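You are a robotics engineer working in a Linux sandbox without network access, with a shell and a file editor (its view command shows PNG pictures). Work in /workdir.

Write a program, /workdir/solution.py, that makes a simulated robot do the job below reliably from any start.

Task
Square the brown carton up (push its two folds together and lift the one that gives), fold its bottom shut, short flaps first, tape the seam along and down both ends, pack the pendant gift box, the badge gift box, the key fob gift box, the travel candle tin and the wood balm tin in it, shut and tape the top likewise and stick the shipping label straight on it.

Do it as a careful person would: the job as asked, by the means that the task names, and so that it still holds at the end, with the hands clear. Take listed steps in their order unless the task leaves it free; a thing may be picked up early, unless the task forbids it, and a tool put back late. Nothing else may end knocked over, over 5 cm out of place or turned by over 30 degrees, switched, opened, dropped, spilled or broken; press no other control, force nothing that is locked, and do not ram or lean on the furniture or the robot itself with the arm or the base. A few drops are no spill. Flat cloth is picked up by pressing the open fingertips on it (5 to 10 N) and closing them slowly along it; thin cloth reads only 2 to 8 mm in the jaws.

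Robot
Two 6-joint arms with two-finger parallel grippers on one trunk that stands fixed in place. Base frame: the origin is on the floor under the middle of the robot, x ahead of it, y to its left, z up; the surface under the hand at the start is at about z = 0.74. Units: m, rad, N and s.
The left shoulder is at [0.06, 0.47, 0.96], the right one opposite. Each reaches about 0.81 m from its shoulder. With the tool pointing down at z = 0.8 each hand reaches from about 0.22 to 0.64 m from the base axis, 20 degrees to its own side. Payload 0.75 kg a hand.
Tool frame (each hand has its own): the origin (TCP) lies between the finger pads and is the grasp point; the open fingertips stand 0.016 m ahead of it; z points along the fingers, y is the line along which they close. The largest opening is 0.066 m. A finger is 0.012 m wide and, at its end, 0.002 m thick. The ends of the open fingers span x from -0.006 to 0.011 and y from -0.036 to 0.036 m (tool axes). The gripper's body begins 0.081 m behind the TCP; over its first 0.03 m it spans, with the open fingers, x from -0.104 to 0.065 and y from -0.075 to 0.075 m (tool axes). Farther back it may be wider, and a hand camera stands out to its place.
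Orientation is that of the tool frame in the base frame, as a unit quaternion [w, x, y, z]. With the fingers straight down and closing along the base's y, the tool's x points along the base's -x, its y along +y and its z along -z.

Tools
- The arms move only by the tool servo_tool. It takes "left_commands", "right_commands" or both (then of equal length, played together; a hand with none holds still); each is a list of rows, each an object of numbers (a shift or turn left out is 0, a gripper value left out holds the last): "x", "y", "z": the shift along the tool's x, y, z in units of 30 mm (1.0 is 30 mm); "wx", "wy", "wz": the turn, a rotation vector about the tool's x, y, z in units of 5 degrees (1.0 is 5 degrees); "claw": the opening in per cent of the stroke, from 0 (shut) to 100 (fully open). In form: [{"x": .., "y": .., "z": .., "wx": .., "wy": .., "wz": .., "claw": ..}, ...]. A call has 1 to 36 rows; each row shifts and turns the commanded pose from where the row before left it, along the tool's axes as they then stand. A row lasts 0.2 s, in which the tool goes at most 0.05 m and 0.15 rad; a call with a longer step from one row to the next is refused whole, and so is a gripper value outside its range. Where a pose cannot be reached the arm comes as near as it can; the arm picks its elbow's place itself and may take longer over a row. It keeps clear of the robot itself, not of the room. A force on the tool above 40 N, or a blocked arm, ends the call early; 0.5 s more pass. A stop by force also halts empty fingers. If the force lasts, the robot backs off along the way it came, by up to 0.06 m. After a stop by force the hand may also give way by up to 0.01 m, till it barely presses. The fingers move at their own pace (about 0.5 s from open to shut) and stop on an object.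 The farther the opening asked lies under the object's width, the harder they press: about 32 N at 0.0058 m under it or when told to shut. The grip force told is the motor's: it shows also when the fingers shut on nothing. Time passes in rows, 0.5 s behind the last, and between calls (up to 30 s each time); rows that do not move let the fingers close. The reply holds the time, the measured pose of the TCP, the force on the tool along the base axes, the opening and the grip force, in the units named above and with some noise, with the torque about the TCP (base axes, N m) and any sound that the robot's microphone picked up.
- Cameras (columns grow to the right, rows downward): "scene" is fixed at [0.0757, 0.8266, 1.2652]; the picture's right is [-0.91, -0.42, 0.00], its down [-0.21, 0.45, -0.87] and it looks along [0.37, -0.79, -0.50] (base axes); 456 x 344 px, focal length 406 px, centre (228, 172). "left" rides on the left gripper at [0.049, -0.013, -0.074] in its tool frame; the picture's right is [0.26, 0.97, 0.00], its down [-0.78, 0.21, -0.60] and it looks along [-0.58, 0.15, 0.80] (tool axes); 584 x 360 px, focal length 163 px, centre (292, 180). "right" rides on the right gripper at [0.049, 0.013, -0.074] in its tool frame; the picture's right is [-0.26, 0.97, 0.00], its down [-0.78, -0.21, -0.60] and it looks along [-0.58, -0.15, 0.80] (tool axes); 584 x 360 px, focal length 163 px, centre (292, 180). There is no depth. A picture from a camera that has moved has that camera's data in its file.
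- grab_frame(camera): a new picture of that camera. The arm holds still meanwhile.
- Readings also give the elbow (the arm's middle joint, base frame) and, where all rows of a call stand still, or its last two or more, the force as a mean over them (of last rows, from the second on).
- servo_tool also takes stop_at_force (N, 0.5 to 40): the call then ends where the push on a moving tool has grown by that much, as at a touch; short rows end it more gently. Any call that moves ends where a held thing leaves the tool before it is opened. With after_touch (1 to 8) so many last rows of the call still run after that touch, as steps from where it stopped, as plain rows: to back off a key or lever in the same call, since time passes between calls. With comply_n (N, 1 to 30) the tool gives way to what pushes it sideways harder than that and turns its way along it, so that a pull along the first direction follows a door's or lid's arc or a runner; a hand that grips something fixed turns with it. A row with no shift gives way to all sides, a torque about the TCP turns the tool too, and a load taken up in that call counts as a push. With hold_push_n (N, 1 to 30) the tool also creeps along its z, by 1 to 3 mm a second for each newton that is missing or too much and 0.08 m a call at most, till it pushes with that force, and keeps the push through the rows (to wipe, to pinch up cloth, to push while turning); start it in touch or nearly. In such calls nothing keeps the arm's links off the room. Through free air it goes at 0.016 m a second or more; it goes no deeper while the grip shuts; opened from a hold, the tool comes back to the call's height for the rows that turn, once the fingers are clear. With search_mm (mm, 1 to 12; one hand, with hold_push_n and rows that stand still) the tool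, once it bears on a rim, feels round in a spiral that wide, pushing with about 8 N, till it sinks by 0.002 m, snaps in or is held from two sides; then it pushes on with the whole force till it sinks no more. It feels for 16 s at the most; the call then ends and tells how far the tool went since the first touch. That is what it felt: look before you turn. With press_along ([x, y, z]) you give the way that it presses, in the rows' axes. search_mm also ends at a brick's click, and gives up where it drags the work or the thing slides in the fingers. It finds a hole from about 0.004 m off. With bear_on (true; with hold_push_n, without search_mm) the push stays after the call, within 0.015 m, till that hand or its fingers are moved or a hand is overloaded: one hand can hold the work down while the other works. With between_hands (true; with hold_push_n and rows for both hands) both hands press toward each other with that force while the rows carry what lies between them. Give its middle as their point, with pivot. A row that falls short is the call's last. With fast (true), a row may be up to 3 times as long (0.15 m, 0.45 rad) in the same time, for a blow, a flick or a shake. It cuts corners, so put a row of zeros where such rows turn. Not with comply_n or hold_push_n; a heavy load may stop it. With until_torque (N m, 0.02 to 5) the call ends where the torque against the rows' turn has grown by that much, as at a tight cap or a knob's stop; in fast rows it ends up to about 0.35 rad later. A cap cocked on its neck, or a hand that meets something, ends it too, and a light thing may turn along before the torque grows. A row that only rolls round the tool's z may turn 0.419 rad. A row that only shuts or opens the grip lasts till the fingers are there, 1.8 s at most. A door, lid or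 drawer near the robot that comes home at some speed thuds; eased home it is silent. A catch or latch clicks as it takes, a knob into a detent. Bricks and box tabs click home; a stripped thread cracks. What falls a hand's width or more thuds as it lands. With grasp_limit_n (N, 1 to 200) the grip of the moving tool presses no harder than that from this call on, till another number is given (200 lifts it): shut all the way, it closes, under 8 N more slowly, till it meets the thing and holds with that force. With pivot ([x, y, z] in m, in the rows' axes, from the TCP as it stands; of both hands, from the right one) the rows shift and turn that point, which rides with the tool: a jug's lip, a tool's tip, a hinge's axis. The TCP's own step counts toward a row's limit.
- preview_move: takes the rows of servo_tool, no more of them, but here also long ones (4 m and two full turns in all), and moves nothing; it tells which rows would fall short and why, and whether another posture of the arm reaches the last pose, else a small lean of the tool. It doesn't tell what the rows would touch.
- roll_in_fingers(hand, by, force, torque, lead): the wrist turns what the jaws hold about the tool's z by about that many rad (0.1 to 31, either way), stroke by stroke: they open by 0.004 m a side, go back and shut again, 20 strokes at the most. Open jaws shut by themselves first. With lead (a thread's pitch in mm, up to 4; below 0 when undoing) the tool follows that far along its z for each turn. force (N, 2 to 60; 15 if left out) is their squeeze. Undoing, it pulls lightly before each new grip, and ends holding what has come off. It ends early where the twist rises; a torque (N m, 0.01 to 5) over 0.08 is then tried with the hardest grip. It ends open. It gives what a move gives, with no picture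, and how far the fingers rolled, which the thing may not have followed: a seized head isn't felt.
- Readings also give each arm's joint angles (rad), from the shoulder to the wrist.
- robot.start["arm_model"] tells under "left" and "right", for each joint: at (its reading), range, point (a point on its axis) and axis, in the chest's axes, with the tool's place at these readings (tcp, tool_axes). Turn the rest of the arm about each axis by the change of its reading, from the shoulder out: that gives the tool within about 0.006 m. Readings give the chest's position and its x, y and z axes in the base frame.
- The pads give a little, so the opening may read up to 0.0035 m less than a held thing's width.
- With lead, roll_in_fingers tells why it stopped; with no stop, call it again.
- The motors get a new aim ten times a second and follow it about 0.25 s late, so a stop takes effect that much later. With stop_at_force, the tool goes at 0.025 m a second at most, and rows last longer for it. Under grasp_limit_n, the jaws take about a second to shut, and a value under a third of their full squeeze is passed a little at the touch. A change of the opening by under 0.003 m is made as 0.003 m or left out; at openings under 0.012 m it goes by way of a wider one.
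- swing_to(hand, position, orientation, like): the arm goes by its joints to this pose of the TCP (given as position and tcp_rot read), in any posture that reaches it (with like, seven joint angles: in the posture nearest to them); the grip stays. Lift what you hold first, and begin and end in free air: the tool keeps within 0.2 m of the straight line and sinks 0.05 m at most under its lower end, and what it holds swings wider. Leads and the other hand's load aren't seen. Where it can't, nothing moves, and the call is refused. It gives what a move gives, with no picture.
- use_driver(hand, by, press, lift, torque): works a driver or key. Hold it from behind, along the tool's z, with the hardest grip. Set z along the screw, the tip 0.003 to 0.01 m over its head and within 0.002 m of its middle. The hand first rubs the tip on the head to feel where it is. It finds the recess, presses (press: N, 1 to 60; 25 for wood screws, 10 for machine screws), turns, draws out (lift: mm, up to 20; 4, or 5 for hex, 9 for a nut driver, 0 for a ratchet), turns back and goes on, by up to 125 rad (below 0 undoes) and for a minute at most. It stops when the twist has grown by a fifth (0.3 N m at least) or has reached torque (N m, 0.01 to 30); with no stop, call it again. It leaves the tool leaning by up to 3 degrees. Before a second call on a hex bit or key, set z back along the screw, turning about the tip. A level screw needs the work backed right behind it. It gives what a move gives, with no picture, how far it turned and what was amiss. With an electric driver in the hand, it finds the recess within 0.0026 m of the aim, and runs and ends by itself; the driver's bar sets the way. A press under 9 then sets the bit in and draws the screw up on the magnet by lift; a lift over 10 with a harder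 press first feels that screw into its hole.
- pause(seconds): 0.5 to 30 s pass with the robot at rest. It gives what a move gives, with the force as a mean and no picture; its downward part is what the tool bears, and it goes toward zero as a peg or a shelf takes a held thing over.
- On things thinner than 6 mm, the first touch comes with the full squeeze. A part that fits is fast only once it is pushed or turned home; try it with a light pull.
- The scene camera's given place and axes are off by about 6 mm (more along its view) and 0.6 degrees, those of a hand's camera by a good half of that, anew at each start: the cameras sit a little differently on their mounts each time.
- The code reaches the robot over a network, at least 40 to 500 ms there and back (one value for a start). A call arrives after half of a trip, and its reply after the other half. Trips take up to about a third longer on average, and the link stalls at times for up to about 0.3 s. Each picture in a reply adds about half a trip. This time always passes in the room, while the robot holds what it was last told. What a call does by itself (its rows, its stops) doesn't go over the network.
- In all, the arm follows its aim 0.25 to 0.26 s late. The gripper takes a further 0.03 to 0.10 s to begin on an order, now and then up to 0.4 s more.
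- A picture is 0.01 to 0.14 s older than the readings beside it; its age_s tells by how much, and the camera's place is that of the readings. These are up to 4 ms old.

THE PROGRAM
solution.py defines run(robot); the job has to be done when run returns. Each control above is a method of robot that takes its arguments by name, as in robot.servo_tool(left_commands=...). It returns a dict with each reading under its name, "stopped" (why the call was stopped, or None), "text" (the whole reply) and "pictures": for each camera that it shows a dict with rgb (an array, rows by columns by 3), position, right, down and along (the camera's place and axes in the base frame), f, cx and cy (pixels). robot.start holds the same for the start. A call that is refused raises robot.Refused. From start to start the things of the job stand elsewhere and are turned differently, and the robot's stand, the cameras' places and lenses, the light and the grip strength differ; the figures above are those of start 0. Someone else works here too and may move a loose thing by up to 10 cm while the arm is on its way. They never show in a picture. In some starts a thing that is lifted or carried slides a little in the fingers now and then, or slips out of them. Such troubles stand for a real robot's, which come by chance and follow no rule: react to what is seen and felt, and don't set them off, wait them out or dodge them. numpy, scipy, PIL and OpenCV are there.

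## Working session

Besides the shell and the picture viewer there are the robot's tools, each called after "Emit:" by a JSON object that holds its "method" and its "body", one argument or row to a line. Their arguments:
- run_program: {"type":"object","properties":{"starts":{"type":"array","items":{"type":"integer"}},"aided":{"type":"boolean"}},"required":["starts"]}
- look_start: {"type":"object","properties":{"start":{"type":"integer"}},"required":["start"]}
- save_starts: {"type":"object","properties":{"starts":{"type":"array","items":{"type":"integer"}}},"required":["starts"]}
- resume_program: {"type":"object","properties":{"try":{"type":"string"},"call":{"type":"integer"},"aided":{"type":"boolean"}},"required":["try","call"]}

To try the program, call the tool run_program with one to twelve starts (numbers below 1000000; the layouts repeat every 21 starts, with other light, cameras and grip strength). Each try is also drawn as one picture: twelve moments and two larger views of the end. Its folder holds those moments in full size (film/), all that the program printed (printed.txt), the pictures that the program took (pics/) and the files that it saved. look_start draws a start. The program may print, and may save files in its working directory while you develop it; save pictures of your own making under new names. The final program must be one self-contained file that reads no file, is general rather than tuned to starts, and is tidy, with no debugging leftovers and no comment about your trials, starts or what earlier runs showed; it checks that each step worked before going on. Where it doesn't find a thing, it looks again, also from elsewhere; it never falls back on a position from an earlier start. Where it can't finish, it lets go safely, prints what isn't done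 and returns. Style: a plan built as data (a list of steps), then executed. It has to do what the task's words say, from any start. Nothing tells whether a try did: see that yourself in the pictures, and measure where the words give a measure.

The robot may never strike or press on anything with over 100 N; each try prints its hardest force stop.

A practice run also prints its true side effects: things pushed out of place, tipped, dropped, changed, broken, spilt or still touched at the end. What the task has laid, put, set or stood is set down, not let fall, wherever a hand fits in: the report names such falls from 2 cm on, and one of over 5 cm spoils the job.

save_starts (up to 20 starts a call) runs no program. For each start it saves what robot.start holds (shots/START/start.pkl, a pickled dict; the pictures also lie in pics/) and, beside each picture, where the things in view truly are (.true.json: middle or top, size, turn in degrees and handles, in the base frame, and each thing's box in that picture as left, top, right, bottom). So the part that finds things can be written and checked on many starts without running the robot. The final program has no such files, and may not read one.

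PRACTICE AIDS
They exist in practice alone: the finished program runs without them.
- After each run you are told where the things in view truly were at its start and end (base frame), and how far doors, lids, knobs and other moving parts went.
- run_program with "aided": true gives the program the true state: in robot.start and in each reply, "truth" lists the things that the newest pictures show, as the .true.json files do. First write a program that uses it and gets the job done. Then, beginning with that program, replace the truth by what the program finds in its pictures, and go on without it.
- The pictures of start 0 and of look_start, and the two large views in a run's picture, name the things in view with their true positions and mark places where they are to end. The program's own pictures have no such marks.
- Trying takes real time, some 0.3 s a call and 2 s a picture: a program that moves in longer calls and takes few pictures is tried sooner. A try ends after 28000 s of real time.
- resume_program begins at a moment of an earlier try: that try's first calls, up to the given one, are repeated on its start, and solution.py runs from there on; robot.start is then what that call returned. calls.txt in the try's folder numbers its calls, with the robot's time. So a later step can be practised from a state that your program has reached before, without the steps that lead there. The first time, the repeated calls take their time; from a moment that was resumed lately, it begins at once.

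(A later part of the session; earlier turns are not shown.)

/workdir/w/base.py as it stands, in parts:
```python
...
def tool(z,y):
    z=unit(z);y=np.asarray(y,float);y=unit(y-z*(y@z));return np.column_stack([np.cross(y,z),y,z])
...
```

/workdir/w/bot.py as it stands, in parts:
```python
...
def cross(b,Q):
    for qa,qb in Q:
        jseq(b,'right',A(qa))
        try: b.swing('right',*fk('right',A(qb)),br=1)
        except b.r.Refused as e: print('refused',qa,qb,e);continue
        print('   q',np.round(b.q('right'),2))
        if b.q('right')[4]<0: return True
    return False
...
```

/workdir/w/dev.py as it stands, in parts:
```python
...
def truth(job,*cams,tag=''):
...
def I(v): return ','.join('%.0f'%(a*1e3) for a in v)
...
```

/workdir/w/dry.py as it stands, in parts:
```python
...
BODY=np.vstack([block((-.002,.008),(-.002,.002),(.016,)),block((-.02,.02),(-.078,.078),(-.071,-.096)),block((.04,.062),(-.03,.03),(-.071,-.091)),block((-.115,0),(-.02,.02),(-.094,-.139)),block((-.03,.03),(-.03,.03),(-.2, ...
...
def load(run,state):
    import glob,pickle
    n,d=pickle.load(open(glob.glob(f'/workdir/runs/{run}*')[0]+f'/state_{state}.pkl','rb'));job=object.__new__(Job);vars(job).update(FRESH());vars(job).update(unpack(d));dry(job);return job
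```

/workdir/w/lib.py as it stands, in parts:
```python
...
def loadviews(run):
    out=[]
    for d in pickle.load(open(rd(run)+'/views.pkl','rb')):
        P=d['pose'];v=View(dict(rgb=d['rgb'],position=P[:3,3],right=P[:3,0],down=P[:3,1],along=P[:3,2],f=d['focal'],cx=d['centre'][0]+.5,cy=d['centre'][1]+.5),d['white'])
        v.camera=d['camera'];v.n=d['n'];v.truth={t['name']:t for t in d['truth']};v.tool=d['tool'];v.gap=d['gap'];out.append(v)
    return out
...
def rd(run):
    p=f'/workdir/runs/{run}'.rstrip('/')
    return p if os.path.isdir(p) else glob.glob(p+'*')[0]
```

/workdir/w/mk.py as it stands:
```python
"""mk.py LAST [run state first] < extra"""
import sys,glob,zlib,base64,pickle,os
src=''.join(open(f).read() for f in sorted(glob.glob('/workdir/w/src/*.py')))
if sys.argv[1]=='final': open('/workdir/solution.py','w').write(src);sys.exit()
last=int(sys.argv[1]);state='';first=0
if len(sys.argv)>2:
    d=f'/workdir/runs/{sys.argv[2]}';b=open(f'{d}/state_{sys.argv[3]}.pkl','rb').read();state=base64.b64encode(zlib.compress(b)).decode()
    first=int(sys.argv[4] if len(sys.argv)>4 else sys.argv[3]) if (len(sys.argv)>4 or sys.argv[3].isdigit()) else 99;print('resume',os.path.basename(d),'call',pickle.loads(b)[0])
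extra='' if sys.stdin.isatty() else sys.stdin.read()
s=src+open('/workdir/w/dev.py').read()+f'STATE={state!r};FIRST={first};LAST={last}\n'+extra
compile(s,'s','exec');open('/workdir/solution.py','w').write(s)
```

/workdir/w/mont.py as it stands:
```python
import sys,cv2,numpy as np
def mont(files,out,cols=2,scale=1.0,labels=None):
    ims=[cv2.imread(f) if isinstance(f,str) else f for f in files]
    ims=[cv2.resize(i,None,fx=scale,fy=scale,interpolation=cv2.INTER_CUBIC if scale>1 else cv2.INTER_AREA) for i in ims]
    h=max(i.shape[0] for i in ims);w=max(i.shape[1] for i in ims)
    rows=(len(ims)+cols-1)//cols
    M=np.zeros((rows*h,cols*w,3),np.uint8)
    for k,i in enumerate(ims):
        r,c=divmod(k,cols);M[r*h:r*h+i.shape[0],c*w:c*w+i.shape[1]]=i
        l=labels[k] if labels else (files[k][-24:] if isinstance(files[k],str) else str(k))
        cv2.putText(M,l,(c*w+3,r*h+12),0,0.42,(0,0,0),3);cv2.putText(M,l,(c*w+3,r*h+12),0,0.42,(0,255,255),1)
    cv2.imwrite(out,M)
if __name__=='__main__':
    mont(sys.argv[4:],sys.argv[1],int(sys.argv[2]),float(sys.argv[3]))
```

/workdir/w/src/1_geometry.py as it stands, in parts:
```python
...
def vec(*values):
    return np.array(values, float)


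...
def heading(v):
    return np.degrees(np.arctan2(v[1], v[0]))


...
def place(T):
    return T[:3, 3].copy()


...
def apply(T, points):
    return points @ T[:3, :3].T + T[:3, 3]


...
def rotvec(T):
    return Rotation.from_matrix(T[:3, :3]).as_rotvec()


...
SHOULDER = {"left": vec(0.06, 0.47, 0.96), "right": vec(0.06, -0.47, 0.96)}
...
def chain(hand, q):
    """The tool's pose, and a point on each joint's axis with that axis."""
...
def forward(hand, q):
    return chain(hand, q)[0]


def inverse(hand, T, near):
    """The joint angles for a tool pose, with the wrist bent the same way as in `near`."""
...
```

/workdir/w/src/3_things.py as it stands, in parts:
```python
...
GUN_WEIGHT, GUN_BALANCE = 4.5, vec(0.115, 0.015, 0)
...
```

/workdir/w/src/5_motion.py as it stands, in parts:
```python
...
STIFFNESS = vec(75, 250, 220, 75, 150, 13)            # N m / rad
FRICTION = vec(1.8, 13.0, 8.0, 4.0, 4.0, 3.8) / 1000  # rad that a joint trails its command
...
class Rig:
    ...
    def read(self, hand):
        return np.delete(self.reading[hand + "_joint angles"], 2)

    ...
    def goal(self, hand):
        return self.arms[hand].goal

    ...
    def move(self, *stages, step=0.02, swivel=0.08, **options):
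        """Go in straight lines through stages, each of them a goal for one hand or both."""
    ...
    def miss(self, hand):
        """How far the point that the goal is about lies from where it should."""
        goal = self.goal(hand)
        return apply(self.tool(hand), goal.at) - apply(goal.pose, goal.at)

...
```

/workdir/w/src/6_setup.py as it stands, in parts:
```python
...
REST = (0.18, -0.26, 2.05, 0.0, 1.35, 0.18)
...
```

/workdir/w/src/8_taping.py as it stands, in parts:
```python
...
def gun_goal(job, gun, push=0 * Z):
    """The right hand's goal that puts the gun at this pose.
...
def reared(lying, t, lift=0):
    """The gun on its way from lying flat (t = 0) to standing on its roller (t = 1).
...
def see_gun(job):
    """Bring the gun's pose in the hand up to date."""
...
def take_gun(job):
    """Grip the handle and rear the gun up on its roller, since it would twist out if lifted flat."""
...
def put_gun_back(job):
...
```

View /workdir/runs/106_start44/film.png

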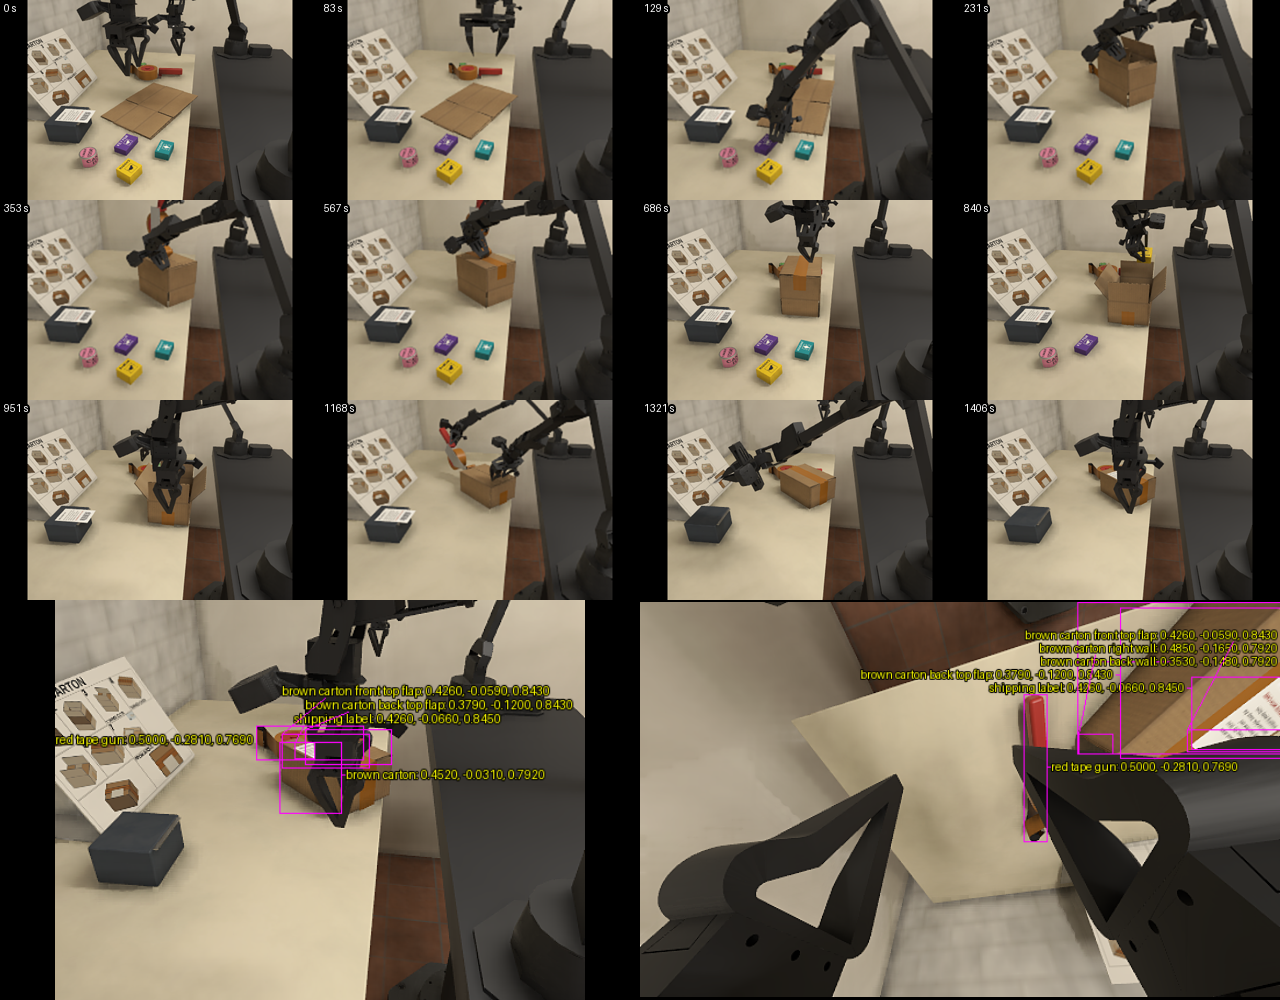

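```bash
cd /workdir; sed -n 1335p runs/106_start44/solution.py; cat /tmp/j.py; cat w/lg.py; python3 w/lg.py 106_start44 276 312 r | cut -c1-220
```

```text
    rig.move(*[{"right": gun_goal(job, reared(lying, t, 0.002 * t))} for t in np.linspace(0.9, 0.1, 9)], swivel=0.05)
exec(open('/workdir/w/lib.py').read())
run,a,b=sys.argv[1],int(sys.argv[2]),int(sys.argv[3])
for e in pickle.load(open(rd(run)+'/log.pkl','rb')):
    if a<=e['n']<=b and e['h']=='right':
        print(e['n'],'q',e['q'].round(2),'got-q',((e['got']-e['q'])*1e3).round().astype(int)[1:5],'sent-got',((e['sent']-e['got'])*1e3).round().astype(int)[1:5],'sl',e['slack'].round(1)[1:5],'F',np.round(e['F']).astype(int))
exec(open('/workdir/w/lib.py').read())
run,a,b=sys.argv[1],int(sys.argv[2]),int(sys.argv[3]);hs=sys.argv[4] if len(sys.argv)>4 else 'lr'
d=rd(run)
tm={int(l.split()[0]):float(l.split()[1]) for l in open(d+'/calls.txt') if l[0].isdigit()}
for e in pickle.load(open(d+'/log.pkl','rb')):
    if a<=e['n']<=b and e['h'][0] in hs:
        T=forward(e['h'],e['got']);G=forward(e['h'],e['q'])
        print(e['n'],tm.get(e['n']),e['h'][0],(place(T)*1e3).round(),'miss',((place(T)-place(G))*1e3).round(),np.degrees(rotvec(T@inv(G))).round(1),'push',np.round(e['push'],0),'F',np.round(e['F'],0),e.get('gap',''))
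276 414.5 r [ 570. -233. 1133.] miss [ 5. -4. -2.] [ 0.2 -0.4 -0.1] push [0. 0. 0.] F [-9. -2. -8.] 21.9
278 419.1 r [ 524. -301.  961.] miss [ 2. -1. -0.] [0.2 0.1 0. ] push [0. 0. 0.] F [ 1. -0. -1.] 21.9
280 420.9 r [ 528. -300.  915.] miss [ 3.  1. -1.] [ 0.3 -0.2  0.1] push [0. 0. 0.] F [ 1. -0. -1.] 21.9
302 450.5 r [ 525. -303.  962.] miss [-1. -2. -2.] [-0.4  0.3 -0. ] push [0. 0. 0.] F [-8. -1. -5.] 21.8
304 452.5 r [ 520. -300.  910.] miss [-1.  1. -3.] [-0.2  0.3 -0.1] push [0. 0. 0.] F [ 2.  1. -2.] 21.8
305 459.4 r [ 455. -299.  778.] miss [ 0. -2. -0.] [-0.4 -0.  -0.1] push [0. 0. 0.] F [ 1.  0. -0.] 21.8
307 460.8 r [ 456. -302.  761.] miss [ 0. -2.  1.] [-0.2 -0.  -0.1] push [0. 0. 0.] F [1. 1. 2.] 21.8
308 461.7 r [ 456. -302.  760.] miss [ 1. -2. -0.] [-0.1 -0.2  0. ] push [0. 0. 0.] F [ 0. -0.  1.] 45.8
309 463.4 r [ 447. -300.  851.] miss [ 1. -1.  1.] [ 0.  -0.2  0.1] push [0. 0. 0.] F [ 3.  2. -5.] 45.8
311 465.3 r [ 447. -301.  852.] miss [ 0. -1.  0.] [-0.1 -0.2 -0.3] push [0. 0. 0.] F [-1. -1. -2.] 65.8
312 466.5 r [ 436. -302.  863.] miss [ 1. -1.  2.] [-0.1 -0.2  0.1] push [0. 0. 0.] F [ 4.  4. -3.] 65.8
```

```bash
cd /workdir; python3 w/lg.py 106_start45 176 212 r | cut -c1-220;  python3 w/lg.py 106_start45 594 604 r | cut -c1-220; cat /tmp/d.py
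```

```text
176 259.5 r [ 406. -305.  763.] miss [-0. -1. -1.] [-0.1  0.2 -0.5] push [0. 0. 0.] F [-2. -2.  1.] 40.6
177 260.3 r [ 406. -304.  763.] miss [ 0. -1. -1.] [-0.1  0.1 -0.2] push [0. 0. 0.] F [ 1.  0. -0.] 40.6
178 261.3 r [ 406. -304.  763.] miss [-0. -0. -1.] [-0.2  0.1  0.1] push [0. 0. 0.] F [2. 1. 0.] 21.8
180 268.8 r [ 469. -306.  910.] miss [-1. -2. -1.] [-0.7 -0.4  0. ] push [0. 0. 0.] F [-2.  1.  0.] 21.8
181 269.9 r [ 472. -306.  961.] miss [ 1. -2.  2.] [-0.6 -0.2 -0.7] push [0. 0. 0.] F [ 2.  0. -7.] 21.8
183 274.3 r [ 570. -212. 1140.] miss [ 0. -1.  5.] [ 0.1 -0.6 -0.6] push [0. 0. 0.] F [-10.  -2.  -7.] 21.8
184 277.4 r [ 659. -277.  965.] miss [ 1. -0.  4.] [-0.9 -0.3 -0.7] push [0. 0. 0.] F [-13.  -0.  -4.] 21.8
191 284.4 r [ 645. -267.  959.] miss [ 0. -1. -2.] [0.1 0.2 0. ] push [0. 0. 0.] F [ 6.  1. -8.] 21.8
193 285.3 r [ 644. -268.  966.] miss [ 0. -0.  3.] [ 0.2 -0.3 -0.2] push [0. 0. 0.] F [-12.  -1.  -4.] 21.8
194 286.2 r [ 644. -267.  966.] miss [-0.  0.  3.] [-0.2 -0.5  0.1] push [0. 0. 0.] F [-9. -1. -3.] 21.8
195 287.1 r [ 643. -267.  963.] miss [-0.  1.  1.] [-0.   0.   0.2] push [0. 0. 0.] F [-2. -0. -3.] 21.8
196 288.1 r [ 640. -268.  953.] miss [ 2. -6. -9.] [-0.1  0.5 -0.4] push [-1.  1.  0.] F [18. -1. -6.] 21.8
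197 289.1 r [ 639. -267.  960.] miss [ 2. -4. -7.] [ 0.1  0.2 -0.1] push [-2.  1.  0.] F [ 9. -1. -8.] 21.8
198 289.9 r [ 639. -266.  963.] miss [ 1. -3. -5.] [0.2 0.  0.1] push [-2.  2.  0.] F [ 4. -2. -8.] 22.1
199 290.6 r [ 639. -266.  963.] miss [ 1. -3. -4.] [ 0.2 -0.1  0.1] push [-2.  2.  0.] F [10. -2. -7.] 22.1
200 291.4 r [ 638. -266.  961.] miss [ 1. -3. -6.] [0.1 0.4 0. ] push [-3.  2.  0.] F [15. -4. -4.] 22.1
201 292.6 r [ 644. -267.  967.] miss [-0.  1. -0.] [0.  0.2 0.2] push [0. 0. 0.] F [-12.  -1.  -4.] 22.1
202 293.4 r [ 646. -268.  974.] miss [-0.  1. -0.] [-0.1 -0.   0.3] push [0. 0. 0.] F [-13.  -0.  -4.] 22.1
204 294.4 r [ 645. -267.  961.] miss [  1.  -0. -19.] [ 0.   1.9 -0.2] push [0. 0. 0.] F [26.  1. -8.] 22.1
205 295.2 r [ 644. -267.  959.] miss [  0.   0. -22.] [-0.  2.  0.] push [0. 0. 0.] F [ 37.   1. -11.] 22.1
206 296.0 r [ 644. -267.  961.] miss [  1.  -0. -19.] [-0.2  1.7  0. ] push [0. 0. 0.] F [ 30.   1. -16.] 22.1
210 299.9 r [ 643. -267.  979.] miss [-0.  1. -1.] [0.3 0.2 0.3] push [0. 0. 0.] F [ 8. -1. -8.] 22.1
211 300.9 r [ 640. -268.  977.] miss [ 3. -6. -4.] [-0.2 -0.3 -0.6] push [-1.  1.  0.] F [19. -2. -6.] 22.1
212 301.7 r [ 640. -268.  978.] miss [ 3. -6. -5.] [-0.2 -0.5 -0.6] push [-2.  1.  0.] F [ 6. -2. -8.] 22.1
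594 856.9 r [ 655. -281.  892.] miss [-1.  2.  6.] [ 0.2 -0.7  0.2] push [0. 0. 0.] F [-11.  -0.  -2.] 21.8
595 857.9 r [ 639. -271.  865.] miss [ -4.   1. -22.] [0.2 1.7 0.3] push [0. 0. 0.] F [ 26.   1. -15.] 21.8
597 858.9 r [ 639. -272.  870.] miss [ -3.   1. -19.] [0.4 1.7 0.2] push [0. 0. 0.] F [  9.   0. -12.] 21.8
598 859.6 r [ 639. -271.  870.] miss [ -2.   1. -18.] [-0.3  2.1  0.2] push [0. 0. 0.] F [ 20.   1. -17.] 21.8
602 863.3 r [ 640. -272.  883.] miss [-1.  1. -6.] [0.2 0.9 0.1] push [0. 0. 0.] F [10.  1. -8.] 21.8
603 864.3 r [ 642. -272.  889.] miss [0. 0. 0.] [-0.1 -0.3 -0.2] push [0. 0. 0.] F [ 6.  1. -8.] 21.8
604 865.3 r [ 636. -268.  889.] miss [ 1. -1.  1.] [-0.  -0.8  0.1] push [-1.  1.  0.] F [15. -2. -8.] 21.8
exec(open('/workdir/w/dry.py').read()); job=load(sys.argv[1],sys.argv[2])
for name,a,*args in PLAN[int(sys.argv[3] if len(sys.argv)>3 else sys.argv[2]):S.LAST+1]:
    print(name)
    try: a(job,*args)
    except Trouble as e:
        import traceback;print('TROUBLE',e,[f.lineno for f in traceback.extract_tb(e.__traceback__)])

if hasattr(S,'extra'):
    try: S.extra(job)
    except Trouble as e:
        import traceback;print('TROUBLE',e,[f.lineno for f in traceback.extract_tb(e.__traceback__)])
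if len(sys.argv)>4: print(apply(job.rig.goal('right').pose,BODY).round(3)[4::4]*1e3)
```

```bash
cd /workdir; cat w/dry.py | head -90; cat > /tmp/g.py <<'E'
exec(open('/workdir/w/lib.py').read())
for run in sys.argv[1:]:
    n,d=pickle.load(open(rd(run)+'/state_6.pkl','rb'))
    lying,git=d['gun_home'],d['gun_in_tool'];print(run,place(lying).round(3),heading(lying[:3,0]).round(1))
    q=vec(*REST)
    for t in np.linspace(0,1,11):
        T=reared(lying,t,0.002*t)@inv(git);q=inverse('right',T,q)
        Tq,P,L=chain('right',q);J=np.vstack([np.cross(L,place(Tq)-P).T,L.T]);F=np.linalg.inv(J.T)
        ph=max(norm((F@(np.array(s)*FRICTION*STIFFNESS))[:3]) for s in product((1,-1),repeat=6))
        print('  t%.1f'%t,q.round(2),'ph %.0f'%ph,'reach %.3f'%norm(P[3]-SHOULDER['right']),'low',(apply(T,BODY)[:,2].min()*1e3).round())
E
python3 /tmp/g.py 106_start44 106_start12
```

```text
"""dry run of solution.py's plan on an ideal robot: checks reach, clearance"""
import sys,io,contextlib
sys.path.insert(0,'/workdir');sys.path.insert(0,'/workdir/w')
import solution as S,numpy as np
from solution import *
BODY=np.vstack([block((-.002,.008),(-.002,.002),(.016,)),block((-.02,.02),(-.078,.078),(-.071,-.096)),block((.04,.062),(-.03,.03),(-.071,-.091)),block((-.115,0),(-.02,.02),(-.094,-.139)),block((-.03,.03),(-.03,.03),(-.2,))])
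SEEN=[];LOW=.76;NOM={'red tape gun':shift(.357,-.308,.769)@turn(Z,5)}
def TRY(f,*a):
    try: f(*a)
    except AttributeError: pass
import itertools
from scipy.spatial import cKDTree
SG=np.array(list(itertools.product((1,-1),repeat=6)))
def phantom(h,q):
    T,p,l=chain(h,q);return norm(np.linalg.solve(np.c_[np.cross(l,place(T)-p),l],(SG*FRICTION*STIFFNESS).T)[:3],axis=0).max()
import json,glob
LAY={}
for n_ in range(5):
    T_={t['name']:t for f in glob.glob(f'/workdir/shots/{n_}/pics/*.true.json') for t in json.load(open(f))['things']}
    L_={k:(shift(vec(*t['centre']))@turn(Z,t['yaw']),vec(*t['size'])/2) for k,t in T_.items() if 'carton' not in k and 'feeder' not in k}
    L_['feeder']=(L_['shipping label'][0]@shift(0,.026,-.038),vec(.06,.059,.0375))
    G_=shift(.407 if n_==2 else .357,-.308,.769)@turn(Z,5);L_['gun']=(G_@shift(.006,0,0),vec(.064,.016,.016))
    for a_ in(0,30,60): L_[f'gun roll{a_}']=(G_@shift(.129,.026,0)@turn(Z,a_),vec(.046,.046,.029))
    L_['gun head']=(G_@shift(.2,-.012,0),vec(.047,.034,.029));LAY[n_]=L_
def dense(xs,ys,zs): return block(*[np.linspace(a,b,2+int(abs(b-a)/.012)) for a,b in(xs,ys,zs)])
DENSE=np.vstack([dense((-.02,.02),(-.078,.078),(-.071,-.096)),dense((.04,.062),(-.03,.03),(-.071,-.091)),dense((-.115,0),(-.02,.02),(-.094,-.139)),dense((-.03,.03),(-.03,.03),(-.096,-.2))])
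def fingers(g): return np.vstack([block((-.002-.012*t,.008+.012*t),(s*g/2,s*(g/2+.002+.022*min(1,2*t))),(.016-.087*t,)) for s in(1,-1) for t in np.linspace(0,1,8)])
import os
CLAW={'left':.066,'right':.066};SKIP=set(os.environ.get('SKIP','').split());ONLY=[int(c) for c in os.environ.get('ONLY','01234')]
def boardgap(job,h,Q):
    P=np.vstack([apply(forward(h,q),DENSE) for q in Q]);m=1
    for B in job.carton.boards():
        E=np.array([B[4]-B[0],B[2]-B[0],B[1]-B[0]]);L=norm(E,axis=1);d=abs((P-B.mean(0))@(E/L[:,None]).T)-L/2;m=min(m,(norm(np.maximum(d,0),axis=1)+np.minimum(d.max(1),0)).min())
    return m
def near(h,Q):
    P=np.vstack([apply(forward(h,q),np.vstack([DENSE,fingers(CLAW[h])])) for q in Q]);P=P[P[:,2]<.83];o={}
    for n in ONLY:
        for k,(T,half) in LAY[n].items():
            if len(P) and not any(s in k for s in SKIP):
                d=abs(apply(inv(T),P))-half;d=(norm(np.maximum(d,0),axis=1)+np.minimum(d.max(1),0)).min()
                if d<min(float(os.environ.get("NEAR",.008)),o.get(k[:5],(1,))[0]): o[k[:5]]=(d,n)
    return ' '.join(f'{k}@{n}:{d*1e3:.0f}' for k,(d,n) in o.items())
def dry(job,verbose=True):
    rig=job.rig;rig.robot=type('R',(),dict(n=0,seen=[],log=[],Refused=KeyError,T={}))()
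    def play(self,tracks,claw=None,**o):
        out=[]
        for h,t in tracks.items():
            for q,g in t: self.arms[h].command(q,g)
            Q=np.array([q for q,g in t]);B=np.vstack([apply(forward(h,q),BODY[4:]) for q in Q]);r=max(norm(apply(forward(h,q),-Z*.2)-SHOULDER[h]) for q in Q)
            ph=max(phantom(h,q) for q in Q);m=min((Q-JOINT_LOW).min(),(JOINT_HIGH-Q).min());slab=B[B[:,0]<.165]
            w=[t_ for t_,c in((f'reach {r:.3f} phantom {ph:.0f}',ph>31),(f'margin {m:.2f}',m<.15),(f'q5 {abs(Q[:,4]).min():.2f}',abs(Q[:,4]).min()<.2),(f'low {B[:,2].min():.3f}',B[:,2].min()<LOW),('slab %.3f'%slab[:,2].min() if len(slab) else '',len(slab)>0 and slab[:,2].min()<.87),(f'far {B[:,0].max():.2f}',B[:,0].max()>.66 and abs(B[B[:,0]>.66][:,1]).min()<.22)) if c]
            c=claw.get(h) if isinstance(claw,dict) else claw
            if c is not None: CLAW[h]=c*.00066
            nr=near(h,Q);w+=[nr] if nr else []
            if os.environ.get('BOARD') and boardgap(job,h,Q)<.016: w.append('board %.0f'%(boardgap(job,h,Q)*1e3))
            if w: out.append(f"{h} {len(t)} rows to {place(t[-1][1].pose)*1e3} q {Q[-1].round(2).tolist()} "+' '.join(w))
            self.reading=dict(self.reading);self.reading[h+'_grip_force']=20;self.reading[h+'_joint angles']=np.insert(Q[-1]-self.arms[h].offset,2,0)
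        n=max(len(t) for t in tracks.values());PT=lambda h,k:apply(forward(h,tracks[h][k][0] if h in tracks else self.arms[h].q),np.vstack([DENSE,fingers(CLAW[h])]))
        d=min(cKDTree(PT('left',k)).query(PT('right',k))[0].min() for k in range(n))
        if d<.04: out.append(f'hands {d:.3f}')
        L=[f.lineno for f in __import__('traceback').extract_stack() if f.filename.endswith('solution.py')][:-1]
        if out and (L not in SEEN or os.environ.get('BOARD') or os.environ.get('ALL')): SEEN.append(L);print('  line',L,*out)
    def swing(self,h,q): self.arms[h].anchor(q)
    Rig.play=play;Rig.swing=swing;Rig.look=lambda s,c:None;Rig.call=lambda *a,**k:None
    NOM.update({k:T for k,(T,h) in LAY[ONLY[-1]].items() if k.endswith(('box','tin','label'))});job.places.update(NOM);S.fit_world=lambda *a,**k:Fit(np.zeros(len(a[3])),0,99,1);S.holds=lambda *a:True;Thing.match=lambda s,v,p,*a:(1,p)
    S.approach=lambda job,hand,th,above: (job.rig.travel({hand:above(NOM[th.name])}),job.places.update({th.name:NOM[th.name]}),NOM[th.name])[2];Rig.gap=lambda s,h:.02
    Thing.shows=lambda *a:True;S.lab=S.item=S.st=S.truth=S.gun=S.see_gun=S.checkpoint=lambda *a,**k:None;S.is_taped0=S.is_taped;S.is_taped=lambda job:(TRY(S.is_taped0,job),True)[1];S.track=lambda job,*a,guesses=None,**k:(setattr(job,"carton",(guesses or [job.carton])[0]),[])[1]
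def load(run,state):
    import glob,pickle
    n,d=pickle.load(open(glob.glob(f'/workdir/runs/{run}*')[0]+f'/state_{state}.pkl','rb'));job=object.__new__(Job);vars(job).update(FRESH());vars(job).update(unpack(d));dry(job);return job
106_start44 [ 0.41 -0.31  0.77] 4.8
  t0.0 [ 0.51  0.48  2.23 -2.13  0.27 -0.65] ph 18 reach 0.320 low 749.0
  t0.1 [ 0.5   0.42  2.18 -1.43  0.21 -1.34] ph 18 reach 0.332 low 764.0
  t0.2 [ 0.49  0.38  2.12 -0.73  0.27 -2.02] ph 17 reach 0.346 low 779.0
  t0.3 [ 0.47  0.36  2.06 -0.36  0.39 -2.37] ph 17 reach 0.362 low 794.0
  t0.4 [ 0.45  0.34  1.98 -0.15  0.51 -2.55] ph 17 reach 0.380 low 808.0
  t0.5 [ 0.41  0.34  1.91  0.01  0.64 -2.66] ph 17 reach 0.397 low 822.0
  t0.6 [ 0.36  0.34  1.83  0.15  0.75 -2.73] ph 18 reach 0.414 low 835.0
  t0.7 [ 0.3   0.35  1.77  0.3   0.85 -2.77] ph 18 reach 0.429 low 848.0
  t0.8 [ 0.23  0.36  1.72  0.47  0.92 -2.79] ph 19 reach 0.439 low 860.0
  t0.9 [ 0.16  0.38  1.7   0.66  0.96 -2.79] ph 19 reach 0.442 low 869.0
  t1.0 [ 0.08  0.38  1.74  0.9   0.95 -2.8 ] ph 18 reach 0.434 low 878.0
106_start12 [ 0.35 -0.31  0.77] 4.9
  t0.0 [ 0.59  0.41  2.42 -2.35  0.39 -0.34] ph 19 reach 0.269 low 751.0
  t0.1 [ 0.58  0.34  2.38 -1.93  0.26 -0.77] ph 19 reach 0.279 low 766.0
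  t0.2 [ 0.56  0.28  2.33 -1.18  0.22 -1.51] ph 19 reach 0.293 low 781.0
  t0.3 [ 0.53  0.24  2.27 -0.56  0.3  -2.12] ph 18 reach 0.309 low 795.0
  t0.4 [ 0.5   0.21  2.2  -0.23  0.41 -2.44] ph 17 reach 0.327 low 810.0
  t0.5 [ 0.45  0.2   2.13 -0.01  0.53 -2.62] ph 17 reach 0.344 low 824.0
  t0.6 [ 0.39  0.19  2.06  0.16  0.65 -2.73] ph 17 reach 0.362 low 837.0
  t0.7 [ 0.33  0.2   2.    0.32  0.75 -2.81] ph 17 reach 0.377 low 850.0
  t0.8 [ 0.25  0.21  1.95  0.49  0.84 -2.85] ph 17 reach 0.388 low 861.0
  t0.9 [ 0.16  0.23  1.93  0.69  0.89 -2.88] ph 17 reach 0.393 low 871.0
  t1.0 [ 0.08  0.24  1.95  0.94  0.91 -2.9 ] ph 17 reach 0.387 low 879.0
```

```bash
cd /workdir; cat > /tmp/g.py <<'E'
exec(open('/workdir/w/lib.py').read())
for run in sys.argv[1:]:
    n,d=pickle.load(open(rd(run)+'/state_6.pkl','rb'))
    lying=d['gun_home'];print(run,place(lying).round(3),heading(lying[:3,0]).round(1))
    L=[e for e in pickle.load(open(rd(run)+'/log.pkl','rb')) if e['h']=='right']
    for e,f in zip(L,L[1:]):
        T=forward('right',e['q'])
        if e['w']>4 and .895<T[2,3]<.93 and T[0,3]<.55 and abs(T[1,3]+.3)<.04 and (f['w']<4 or f['n']>e['n']+5):
            K=inv(reared(lying,1,.002))@T;q=e['q'];o=[]
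            for t in np.linspace(1,0,41):
                q=inverse('right',reared(lying,t,.002*t)@K,q);o.append(q)
            o=np.array(o);print('  ',e['n'],'next',f['n'],'min q5 %.2f at t %.2f'%(o[:,4].min(),1-o[:,4].argmin()/40),'max dq4 per .05t %.2f'%(2*abs(np.diff(o[:,3])).max()),'end',o[-1].round(2),'gap',e['gap'])
E
python3 /tmp/g.py 106_start44 106_start12 106_start45 106_start24 106_start50 106_start22 106_start42 106_start51
```

```text
106_start44 [ 0.41 -0.31  0.77] 4.8
   280 next 302 min q5 0.25 at t 0.10 max dq4 per .05t 0.35 end [ 0.54  0.49  2.21 -2.09  0.31 -0.66] gap 21.9
   436 next 440 min q5 0.25 at t 0.10 max dq4 per .05t 0.35 end [ 0.54  0.49  2.2  -2.01  0.3  -0.73] gap 21.9
   845 next 846 min q5 0.25 at t 0.12 max dq4 per .05t 0.34 end [ 0.54  0.5   2.22 -2.12  0.33 -0.63] gap 21.9
106_start12 [ 0.35 -0.31  0.77] 4.9
   262 next 263 min q5 0.27 at t 0.22 max dq4 per .05t 0.33 end [ 0.64  0.43  2.41 -2.3   0.46 -0.34] gap 21.8
   639 next 640 min q5 0.25 at t 0.22 max dq4 per .05t 0.34 end [ 0.62  0.44  2.43 -2.36  0.48 -0.29] gap 21.8
106_start45 [ 0.36 -0.31  0.77] 5.2
   308 next 309 min q5 0.27 at t 0.28 max dq4 per .05t 0.31 end [ 0.66  0.49  2.4  -2.38  0.55 -0.24] gap 22.1
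   706 next 707 min q5 0.25 at t 0.32 max dq4 per .05t 0.33 end [ 0.66  0.5   2.43 -2.46  0.63 -0.14] gap 22.4
106_start24 [ 0.36 -0.31  0.77] 5.0
   308 next 309 min q5 0.25 at t 0.18 max dq4 per .05t 0.34 end [ 0.62  0.45  2.36 -2.21  0.38 -0.46] gap 22.0
   727 next 728 min q5 0.27 at t 0.25 max dq4 per .05t 0.32 end [ 0.64  0.48  2.38 -2.33  0.49 -0.31] gap 22.2
106_start50 [ 0.36 -0.31  0.77] 5.9
   324 next 325 min q5 0.25 at t 0.15 max dq4 per .05t 0.36 end [ 0.62  0.41  2.39 -2.2   0.37 -0.48] gap 21.9
   467 next 468 min q5 0.26 at t 0.18 max dq4 per .05t 0.34 end [ 0.61  0.43  2.38 -2.27  0.41 -0.42] gap 21.9
   898 next 899 min q5 0.26 at t 0.20 max dq4 per .05t 0.33 end [ 0.62  0.44  2.39 -2.32  0.45 -0.36] gap 21.9
106_start22 [ 0.36 -0.31  0.77] 5.6
   274 next 275 min q5 0.25 at t 0.20 max dq4 per .05t 0.35 end [ 0.63  0.46  2.38 -2.33  0.44 -0.34] gap 22.0
   666 next 667 min q5 0.24 at t 0.18 max dq4 per .05t 0.37 end [ 0.6   0.44  2.36 -2.25  0.37 -0.43] gap 22.0
106_start42 [ 0.35 -0.31  0.77] 4.6
   283 next 284 min q5 0.27 at t 0.15 max dq4 per .05t 0.33 end [ 0.63  0.41  2.39 -2.14  0.38 -0.51] gap 21.9
   658 next 659 min q5 0.28 at t 0.20 max dq4 per .05t 0.32 end [ 0.64  0.42  2.41 -2.23  0.43 -0.41] gap 21.9
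106_start51 [ 0.36 -0.31  0.77] 5.4
   273 next 274 min q5 0.26 at t 0.28 max dq4 per .05t 0.33 end [ 0.64  0.48  2.41 -2.42  0.55 -0.22] gap 22.1
   670 next 671 min q5 0.25 at t 0.22 max dq4 per .05t 0.35 end [ 0.62  0.46  2.39 -2.38  0.48 -0.29] gap 22.1
```

```bash
cd /workdir; cat > /tmp/g2.py <<'E'
exec(open('/workdir/w/lib.py').read())
for d in sorted(glob.glob('/workdir/runs/10[2-6]_start*/state_1.pkl')):
    n,s=pickle.load(open(d,'rb'));print(d.split('/')[3],np.degrees(s['rig']['arms']['right']['offset']).round(1))
E
python3 /tmp/g2.py; sed -n 278,300p runs/106_start44/calls.txt | tr '\n' ';'; grep -l "STOP.*limit" runs/{9,10}*/printed.txt | tail -30 | tr '\n' ' '
```

```text
102_start11 [ 0.   0.8 -1.4  0.9  1.8  1.9]
102_start12 [-0.6  0.3  0.  -0.4  1.6  1. ]
102_start22 [-1.4  0.2 -0.5  3.9  0.6  2.5]
102_start3 [-0.8 -0.2  0.3  1.5  0.4  1.3]
102_start31 [ 0.6  0.5 -0.4 -1.6 -1.1  0.7]
102_start9 [ 0.6  0.6 -0.6 -1.9 -0.6  2.1]
104_start12 [-0.6  0.4 -0.2 -0.4  1.7  1.1]
104_start22 [-1.5  0.3 -0.6  3.9  0.6  2.6]
104_start42 [-0.3  0.3 -0.4 -0.3  2.7  0.5]
104_start43 [-1.5  0.2 -0.4  3.8  0.6  2.6]
104_start44 [-1.6 -0.4  0.7  4.7 -0.5 -3.9]
104_start45 [-0.7 -0.   0.3  1.5  0.5  1.3]
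104_start50 [ 2.   0.6 -0.3 -4.6 -1.4 -2.3]
104_start9 [ 0.5  0.5 -0.5 -1.9 -0.6  2.4]
105_start12 [-0.6  0.3 -0.1 -0.4  1.7  1. ]
105_start22 [-1.5  0.3 -0.7  3.9  0.7  2.7]
105_start42 [-0.3  0.3 -0.4 -0.3  2.6  0.4]
105_start44 [-1.6 -0.4  0.7  4.7 -0.4 -3.8]
105_start45 [-0.8 -0.   0.2  1.5  0.5  1.4]
105_start50 [ 2.   0.7 -0.3 -4.6 -1.4 -2.4]
106_start12 [-0.6  0.5 -0.2 -0.4  1.7  1. ]
106_start22 [-1.4  0.3 -0.6  3.9  0.6  2.8]
106_start24 [-1.  -0.3  0.3  1.4  0.5  1.4]
106_start42 [-0.4  0.3 -0.3 -0.3  2.6  0.4]
106_start44 [-1.6 -0.3  0.6  4.7 -0.4 -3.9]
106_start45 [-0.7 -0.   0.3  1.5  0.6  1.3]
106_start50 [ 2.   0.6 -0.3 -4.6 -1.4 -2.4]
106_start51 [ 0.8  0.5 -0.5 -2.  -0.6  2.1]
278 419.1 s servo_tool;279 419.3 s grab_frame;280 420.9 s servo_tool;281 427.5 s servo_tool;282 428.4 s swing_to;283 429.3 s swing_to;284 430.9 s servo_tool;285 431.9 s swing_to;286 432.8 s swing_to;287 434.3 s servo_tool;288 435.2 s swing_to;289 436.1 s swing_to;290 437.7 s servo_tool;291 438.6 s swing_to;292 439.5 s swing_to;293 441.0 s servo_tool;294 441.9 s swing_to;295 442.9 s swing_to;296 443.0 s grab_frame;297 444.0 s swing_to;298 445.3 s servo_tool;299 446.2 s servo_tool;300 447.1 s swing_to;runs/100_start12/printed.txt runs/100_start3/printed.txt runs/100_start9/printed.txt runs/101_start9/printed.txt runs/102_start12/printed.txt runs/102_start22/printed.txt runs/102_start3/printed.txt runs/102_start9/printed.txt runs/103_start22/printed.txt runs/106_start44/printed.txt runs/106_start45/printed.txt grep: runs/9*/printed.txt: No such file or directory
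```

```bash
cd /workdir; cat > /tmp/g3.py <<'E'
exec(open('/workdir/w/lib.py').read())
V=[v for v in loadviews('106_start44') if 276<v.n<308 or 433<v.n<444]
for v in V:
    t=v.truth.get('red tape gun');print(v.n,v.camera,(place(v.tool['right'])*1e3).round(),t and (t['centre'],t['handles'],t['tilt'],t['yaw']))
ims=[cv2.resize(v.rgb[...,::-1],(584,360)) for v in V if v.n in (279,296,303,306)]
cv2.imwrite('/workdir/w/a.png',np.vstack([np.hstack(ims[:2]),np.hstack(ims[2:4])]))
E
python3 /tmp/g3.py
```

```text
277 right [ 570. -233. 1133.] ([0.58, -0.25, 1.09], [[0.569, -0.242, 1.184]], 91, 113.0)
279 right [ 524. -301.  961.] ([0.568, -0.305, 0.94], [[0.493, -0.302, 0.998]], 65, -10.0)
296 scene [ 484. -281.  841.] ([0.535, -0.273, 0.839], [[0.443, -0.279, 0.864]], 24, -6.0)
301 right [ 486. -280.  843.] ([0.536, -0.272, 0.84], [[0.444, -0.279, 0.866]], 24, -6.0)
303 right [ 525. -303.  962.] ([0.569, -0.299, 0.938], [[0.5, -0.316, 1.002]], 75, 8.0)
306 right [ 455. -299.  778.] ([0.501, -0.281, 0.782], [[0.409, -0.304, 0.79]], 5, 3.0)
435 right [ 521. -300.  964.] ([0.566, -0.304, 0.943], [[0.491, -0.301, 1.001]], 65, -10.0)
441 right [ 455. -293.  780.] ([0.501, -0.276, 0.782], [[0.409, -0.298, 0.791]], 5, 3.0)
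```

View /workdir/w/a.png

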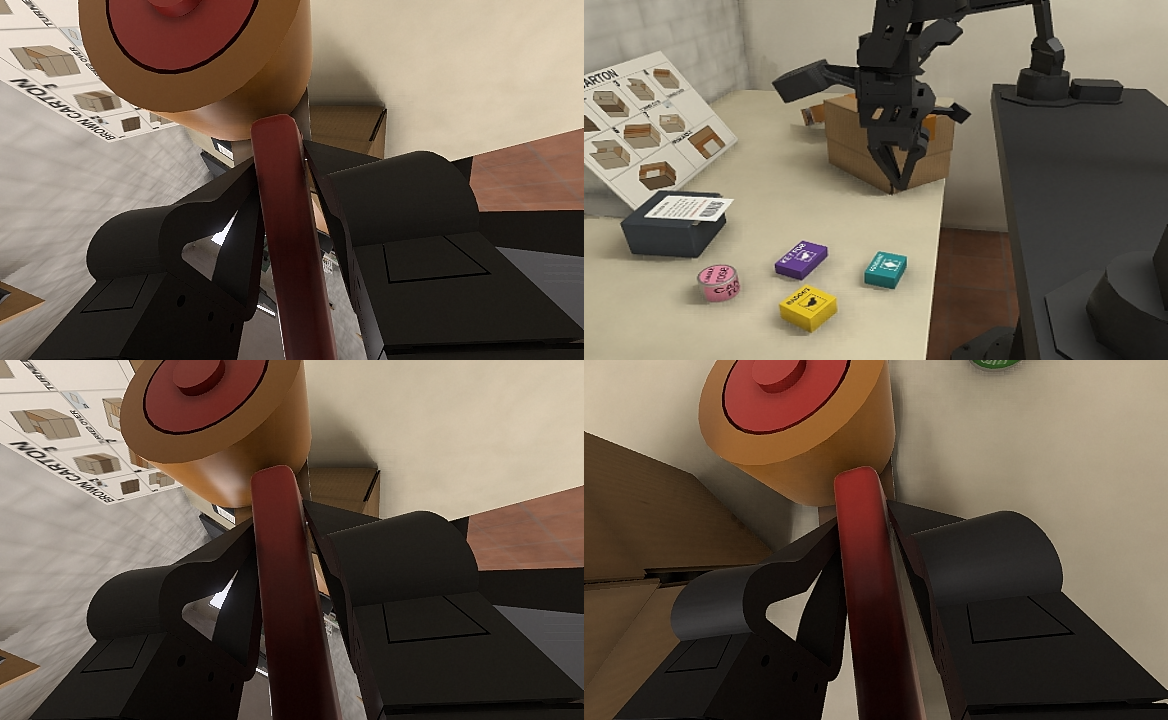

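```bash
cd /workdir; python3 w/mk.py 4 106_start44 5 99 <<'E'
def extra(job):
    rig,arm=job.rig,job.rig.arms['right']
    take_gun(job);lying=job.gun_home
    def show(tag): print('  ',rig.robot.n,tag,'miss',I(rig.miss('right')),np.degrees(rotvec(rig.tool('right')@inv(rig.goal('right').pose))),'F',np.array(rig.reading['right_wrist_force']),'M',np.array(rig.reading['right_ft_torque']),'q',np.round(rig.reading['right_joint angles'],2).tolist())
    for dip,fast in ((0,0),(0,1),(-.006,0),(-.006,1)):
        rig.move({"right": gun_goal(job, reared(lying, 1, 0.002))}, step=0.012);see_gun(job)
        arm.weight=GUN_WEIGHT/2
        g=lambda t:{"right": gun_goal(job, reared(lying, t, 0.002 * t+dip*(1-t)))}
        try:
            if fast: rig.move(*map(g,np.linspace(.9,.1,9)),swivel=.05);show('fast')
            else:
                rig.move(*map(g,np.linspace(.9,.3,7)),swivel=.05);show('.3')
                for t in (.25,.2,.15,.1,.05): rig.move(g(t),swivel=.02);show(t)
        except Trouble as e: show('blocked')
        see_gun(job)
        rig.move(*map(g,np.linspace(.2,1,9)),swivel=.05);arm.weight=GUN_WEIGHT
        rig.move({"right": gun_goal(job, reared(lying, 1, 0.05))});see_gun(job)
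    put_gun_back(job)
E
```

```text
resume 106_start44 call 167
```

Emit:
{"method": "resume_program", "body": {
  "try": "106_start44",
  "call": 167,
  "aided": true
}}

```text
start 44: the program ran to its end; ended at 381 s after 57 calls; force stops 0; side effects: none; picture: runs/107_start44/film.png
truly, at the start (base frame, m): brown carton middle [0.48, 0.103, 0.742], turned -115.0 degrees; pendant gift box middle [0.355, 0.309, 0.753], turned -100.0 degrees; brown carton inside top [0.44, 0.122, 0.818], turned -115.0 degrees; badge gift box middle [0.441, 0.414, 0.756], turned -115.0 degrees; key fob gift box middle [0.484, 0.3, 0.751], turned -106.0 degrees; travel candle tin middle [0.577, 0.385, 0.759], turned -77.0 degrees; wood balm tin middle [0.595, -0.412, 0.752], turned -123.0 degrees; shipping label middle [0.675, 0.254, 0.815], turned -87.0 degrees; brown carton back bottom flap middle [0.336, 0.005, 0.751], turned to 0.0 degrees (shut 90.0, open 0.0); brown carton back wall middle [0.416, -0.033, 0.751], turned to 178.0 degrees (shut 90.0, open 0.0); brown carton back top flap middle [0.496, -0.071, 0.751], turned to 0.0 degrees (shut 90.0, open 0.0); brown carton front bottom flap middle [0.4, 0.141, 0.742], turned to 0.0 degrees (shut 90.0, open 0.0); brown carton left bottom flap middle [0.419, 0.171, 0.748], turned to 0.0 degrees (shut 90.0, open 0.0); brown carton left wall middle [0.496, 0.135, 0.748], turned to 2.0 degrees (shut 90.0, open 0.0); brown carton front top flap middle [0.561, 0.065, 0.742], turned to 0.0 degrees (shut 90.0, open 0.0); brown carton left top flap middle [0.572, 0.098, 0.748], turned to 0.0 degrees (shut 90.0, open 0.0)
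truly, at the end (base frame, m): brown carton middle [0.354, -0.148, 0.866], turned -43.0 degrees; pendant gift box middle [0.355, 0.309, 0.753], turned -100.0 degrees; badge gift box middle [0.441, 0.414, 0.756], turned -115.0 degrees; key fob gift box middle [0.484, 0.3, 0.751], turned -106.0 degrees; travel candle tin middle [0.577, 0.385, 0.759], turned -77.0 degrees; wood balm tin middle [0.595, -0.412, 0.752], turned -123.0 degrees; shipping label middle [0.675, 0.254, 0.815], turned -87.0 degrees; red tape gun middle [0.5, -0.285, 0.769], turned 5.0 degrees; brown carton right wall middle [0.491, -0.169, 0.866], turned to 87.4 degrees (shut 90.0, open 0.0); brown carton right top flap middle [0.491, -0.169, 0.782], turned to -0.0 degrees (shut 90.0, open 0.0); brown carton front top flap middle [0.355, -0.147, 0.778], turned to 1.7 degrees (shut 90.0, open 0.0); brown carton front bottom flap middle [0.375, -0.125, 0.94], turned to 53.3 degrees (shut 90.0, open 0.0); brown carton left bottom flap middle [0.353, -0.044, 0.908], turned to 97.7 degrees (shut 90.0, open 0.0); brown carton back bottom flap middle [0.443, -0.061, 0.941], turned to 50.8 degrees (shut 90.0, open 0.0); brown carton left wall middle [0.327, -0.018, 0.866], turned to 87.4 degrees (shut 90.0, open 0.0); brown carton back wall middle [0.463, -0.039, 0.866], turned to 92.6 degrees (shut 90.0, open 0.0)
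truly, parts that move: brown carton back bottom flap turns from 90 (shut) to 0 (open) degrees: 0 at the start, 0 to 90.5 on the way, 50.8 at the end; brown carton back wall turns from 90 (shut) to 0 (open) degrees: 178 at the start, 45 to 178 on the way, 92.6 at the end; brown carton back top flap turns from 90 (shut) to 0 (open) degrees: 0 at the start, -1 to 2.2 on the way, 1.9 at the end; brown carton front bottom flap turns from 90 (shut) to 0 (open) degrees: 0 at the start, 0 to 90.5 on the way, 53.3 at the end; brown carton left bottom flap turns from 90 (shut) to 0 (open) degrees: 0 at the start, 0 to 172 on the way, 97.7 at the end; brown carton left wall turns from 90 (shut) to 0 (open) degrees: 2 at the start, 2 to 135 on the way, 87.4 at the end; brown carton front top flap turns from 90 (shut) to 0 (open) degrees: 0 at the start, 0 to 4.4 on the way, 1.7 at the end; brown carton left top flap turns from 90 (shut) to 0 (open) degrees: 0 at the start, 0 to 0 on the way, 0 at the end
   180 .3 miss 1,1,-0 [0.3 0.2 0.2] F [1.  0.9 0. ] M [-0.2  0.1 -0.1] q [0.51, 0.37, 0.0, 2.03, -0.47, 0.41, -2.27]
   181 0.25 miss 1,2,0 [0.4 0.1 0.4] F [0.  0.8 1. ] M [-0.2  0.  -0.1] q [0.52, 0.38, 0.0, 2.06, -0.62, 0.35, -2.14]
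   182 0.2 miss 0,1,-0 [0.1 0.1 0.2] F [ 1.3  0.3 -0.5] M [-0.3  0.1 -0.2] q [0.53, 0.4, 0.0, 2.1, -0.83, 0.3, -1.93]
   183 0.15 miss 0,1,-1 [0.2 0.3 0.1] F [0.9 1.  1.2] M [-0.2 -0.1 -0.3] q [0.53, 0.42, 0.0, 2.12, -1.09, 0.26, -1.68]
   184 0.1 miss 1,-0,-0 [ 0.1  0.  -0.1] F [ 1.3  1.3 -0.2] M [-0.2  0.  -0.2] q [0.54, 0.44, 0.0, 2.15, -1.48, 0.24, -1.29]
   185 0.05 miss 1,1,1 [-0.  -0.2  0.1] F [ 0.8  0.6 -0.3] M [-0.1  0.1 -0.1] q [0.55, 0.46, 0.0, 2.18, -1.85, 0.26, -0.93]
   192 fast miss -2,-4,-4 [ 0.4  0.4 -0.7] F [ 1.3  0.  -1.2] M [-0.1  0.1 -0.1] q [0.54, 0.44, 0.0, 2.17, -1.66, 0.25, -1.09]
   199 .3 miss 0,2,-0 [0.2 0.2 0.2] F [0.6 0.6 1.9] M [-0.2 -0.1 -0.1] q [0.52, 0.37, 0.0, 2.05, -0.56, 0.37, -2.17]
   200 0.25 miss -1,1,-0 [0.5 0.3 0.2] F [0.9 0.4 0.9] M [-0.3 -0.1 -0.2] q [0.53, 0.38, 0.0, 2.09, -0.74, 0.31, -2.0]
   201 0.2 miss -0,2,0 [0.1 0.3 0.3] F [1.3 0.3 1.1] M [-0.3 -0.1 -0.2] q [0.54, 0.4, 0.0, 2.12, -1.0, 0.27, -1.75]
   202 0.15 miss -0,0,-1 [ 0.1  0.2 -0.1] F [ 0.5  0.6 -0.1] M [-0.2 -0.1 -0.2] q [0.55, 0.43, 0.0, 2.15, -1.36, 0.25, -1.4]
   203 0.1 miss 0,0,0 [-0.2  0.1  0.2] F [ 0.8 -0.2  0.3] M [-0.   0.  -0.1] q [0.55, 0.45, 0.0, 2.17, -1.72, 0.25, -1.05]
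   204 0.05 miss 1,0,2 [ 0.  -0.1  0.1] F [ 1.  -0.3 -0.6] M [-0.1  0.1 -0.1] q [0.55, 0.48, 0.0, 2.2, -2.05, 0.29, -0.71]
   211 fast miss 1,-2,-1 [ 0.3  0.3 -0.6] F [ 0.5 -0.3 -0.5] M [-0.1  0.  -0.1] q [0.55, 0.45, 0.0, 2.16, -1.63, 0.25, -1.12]
```

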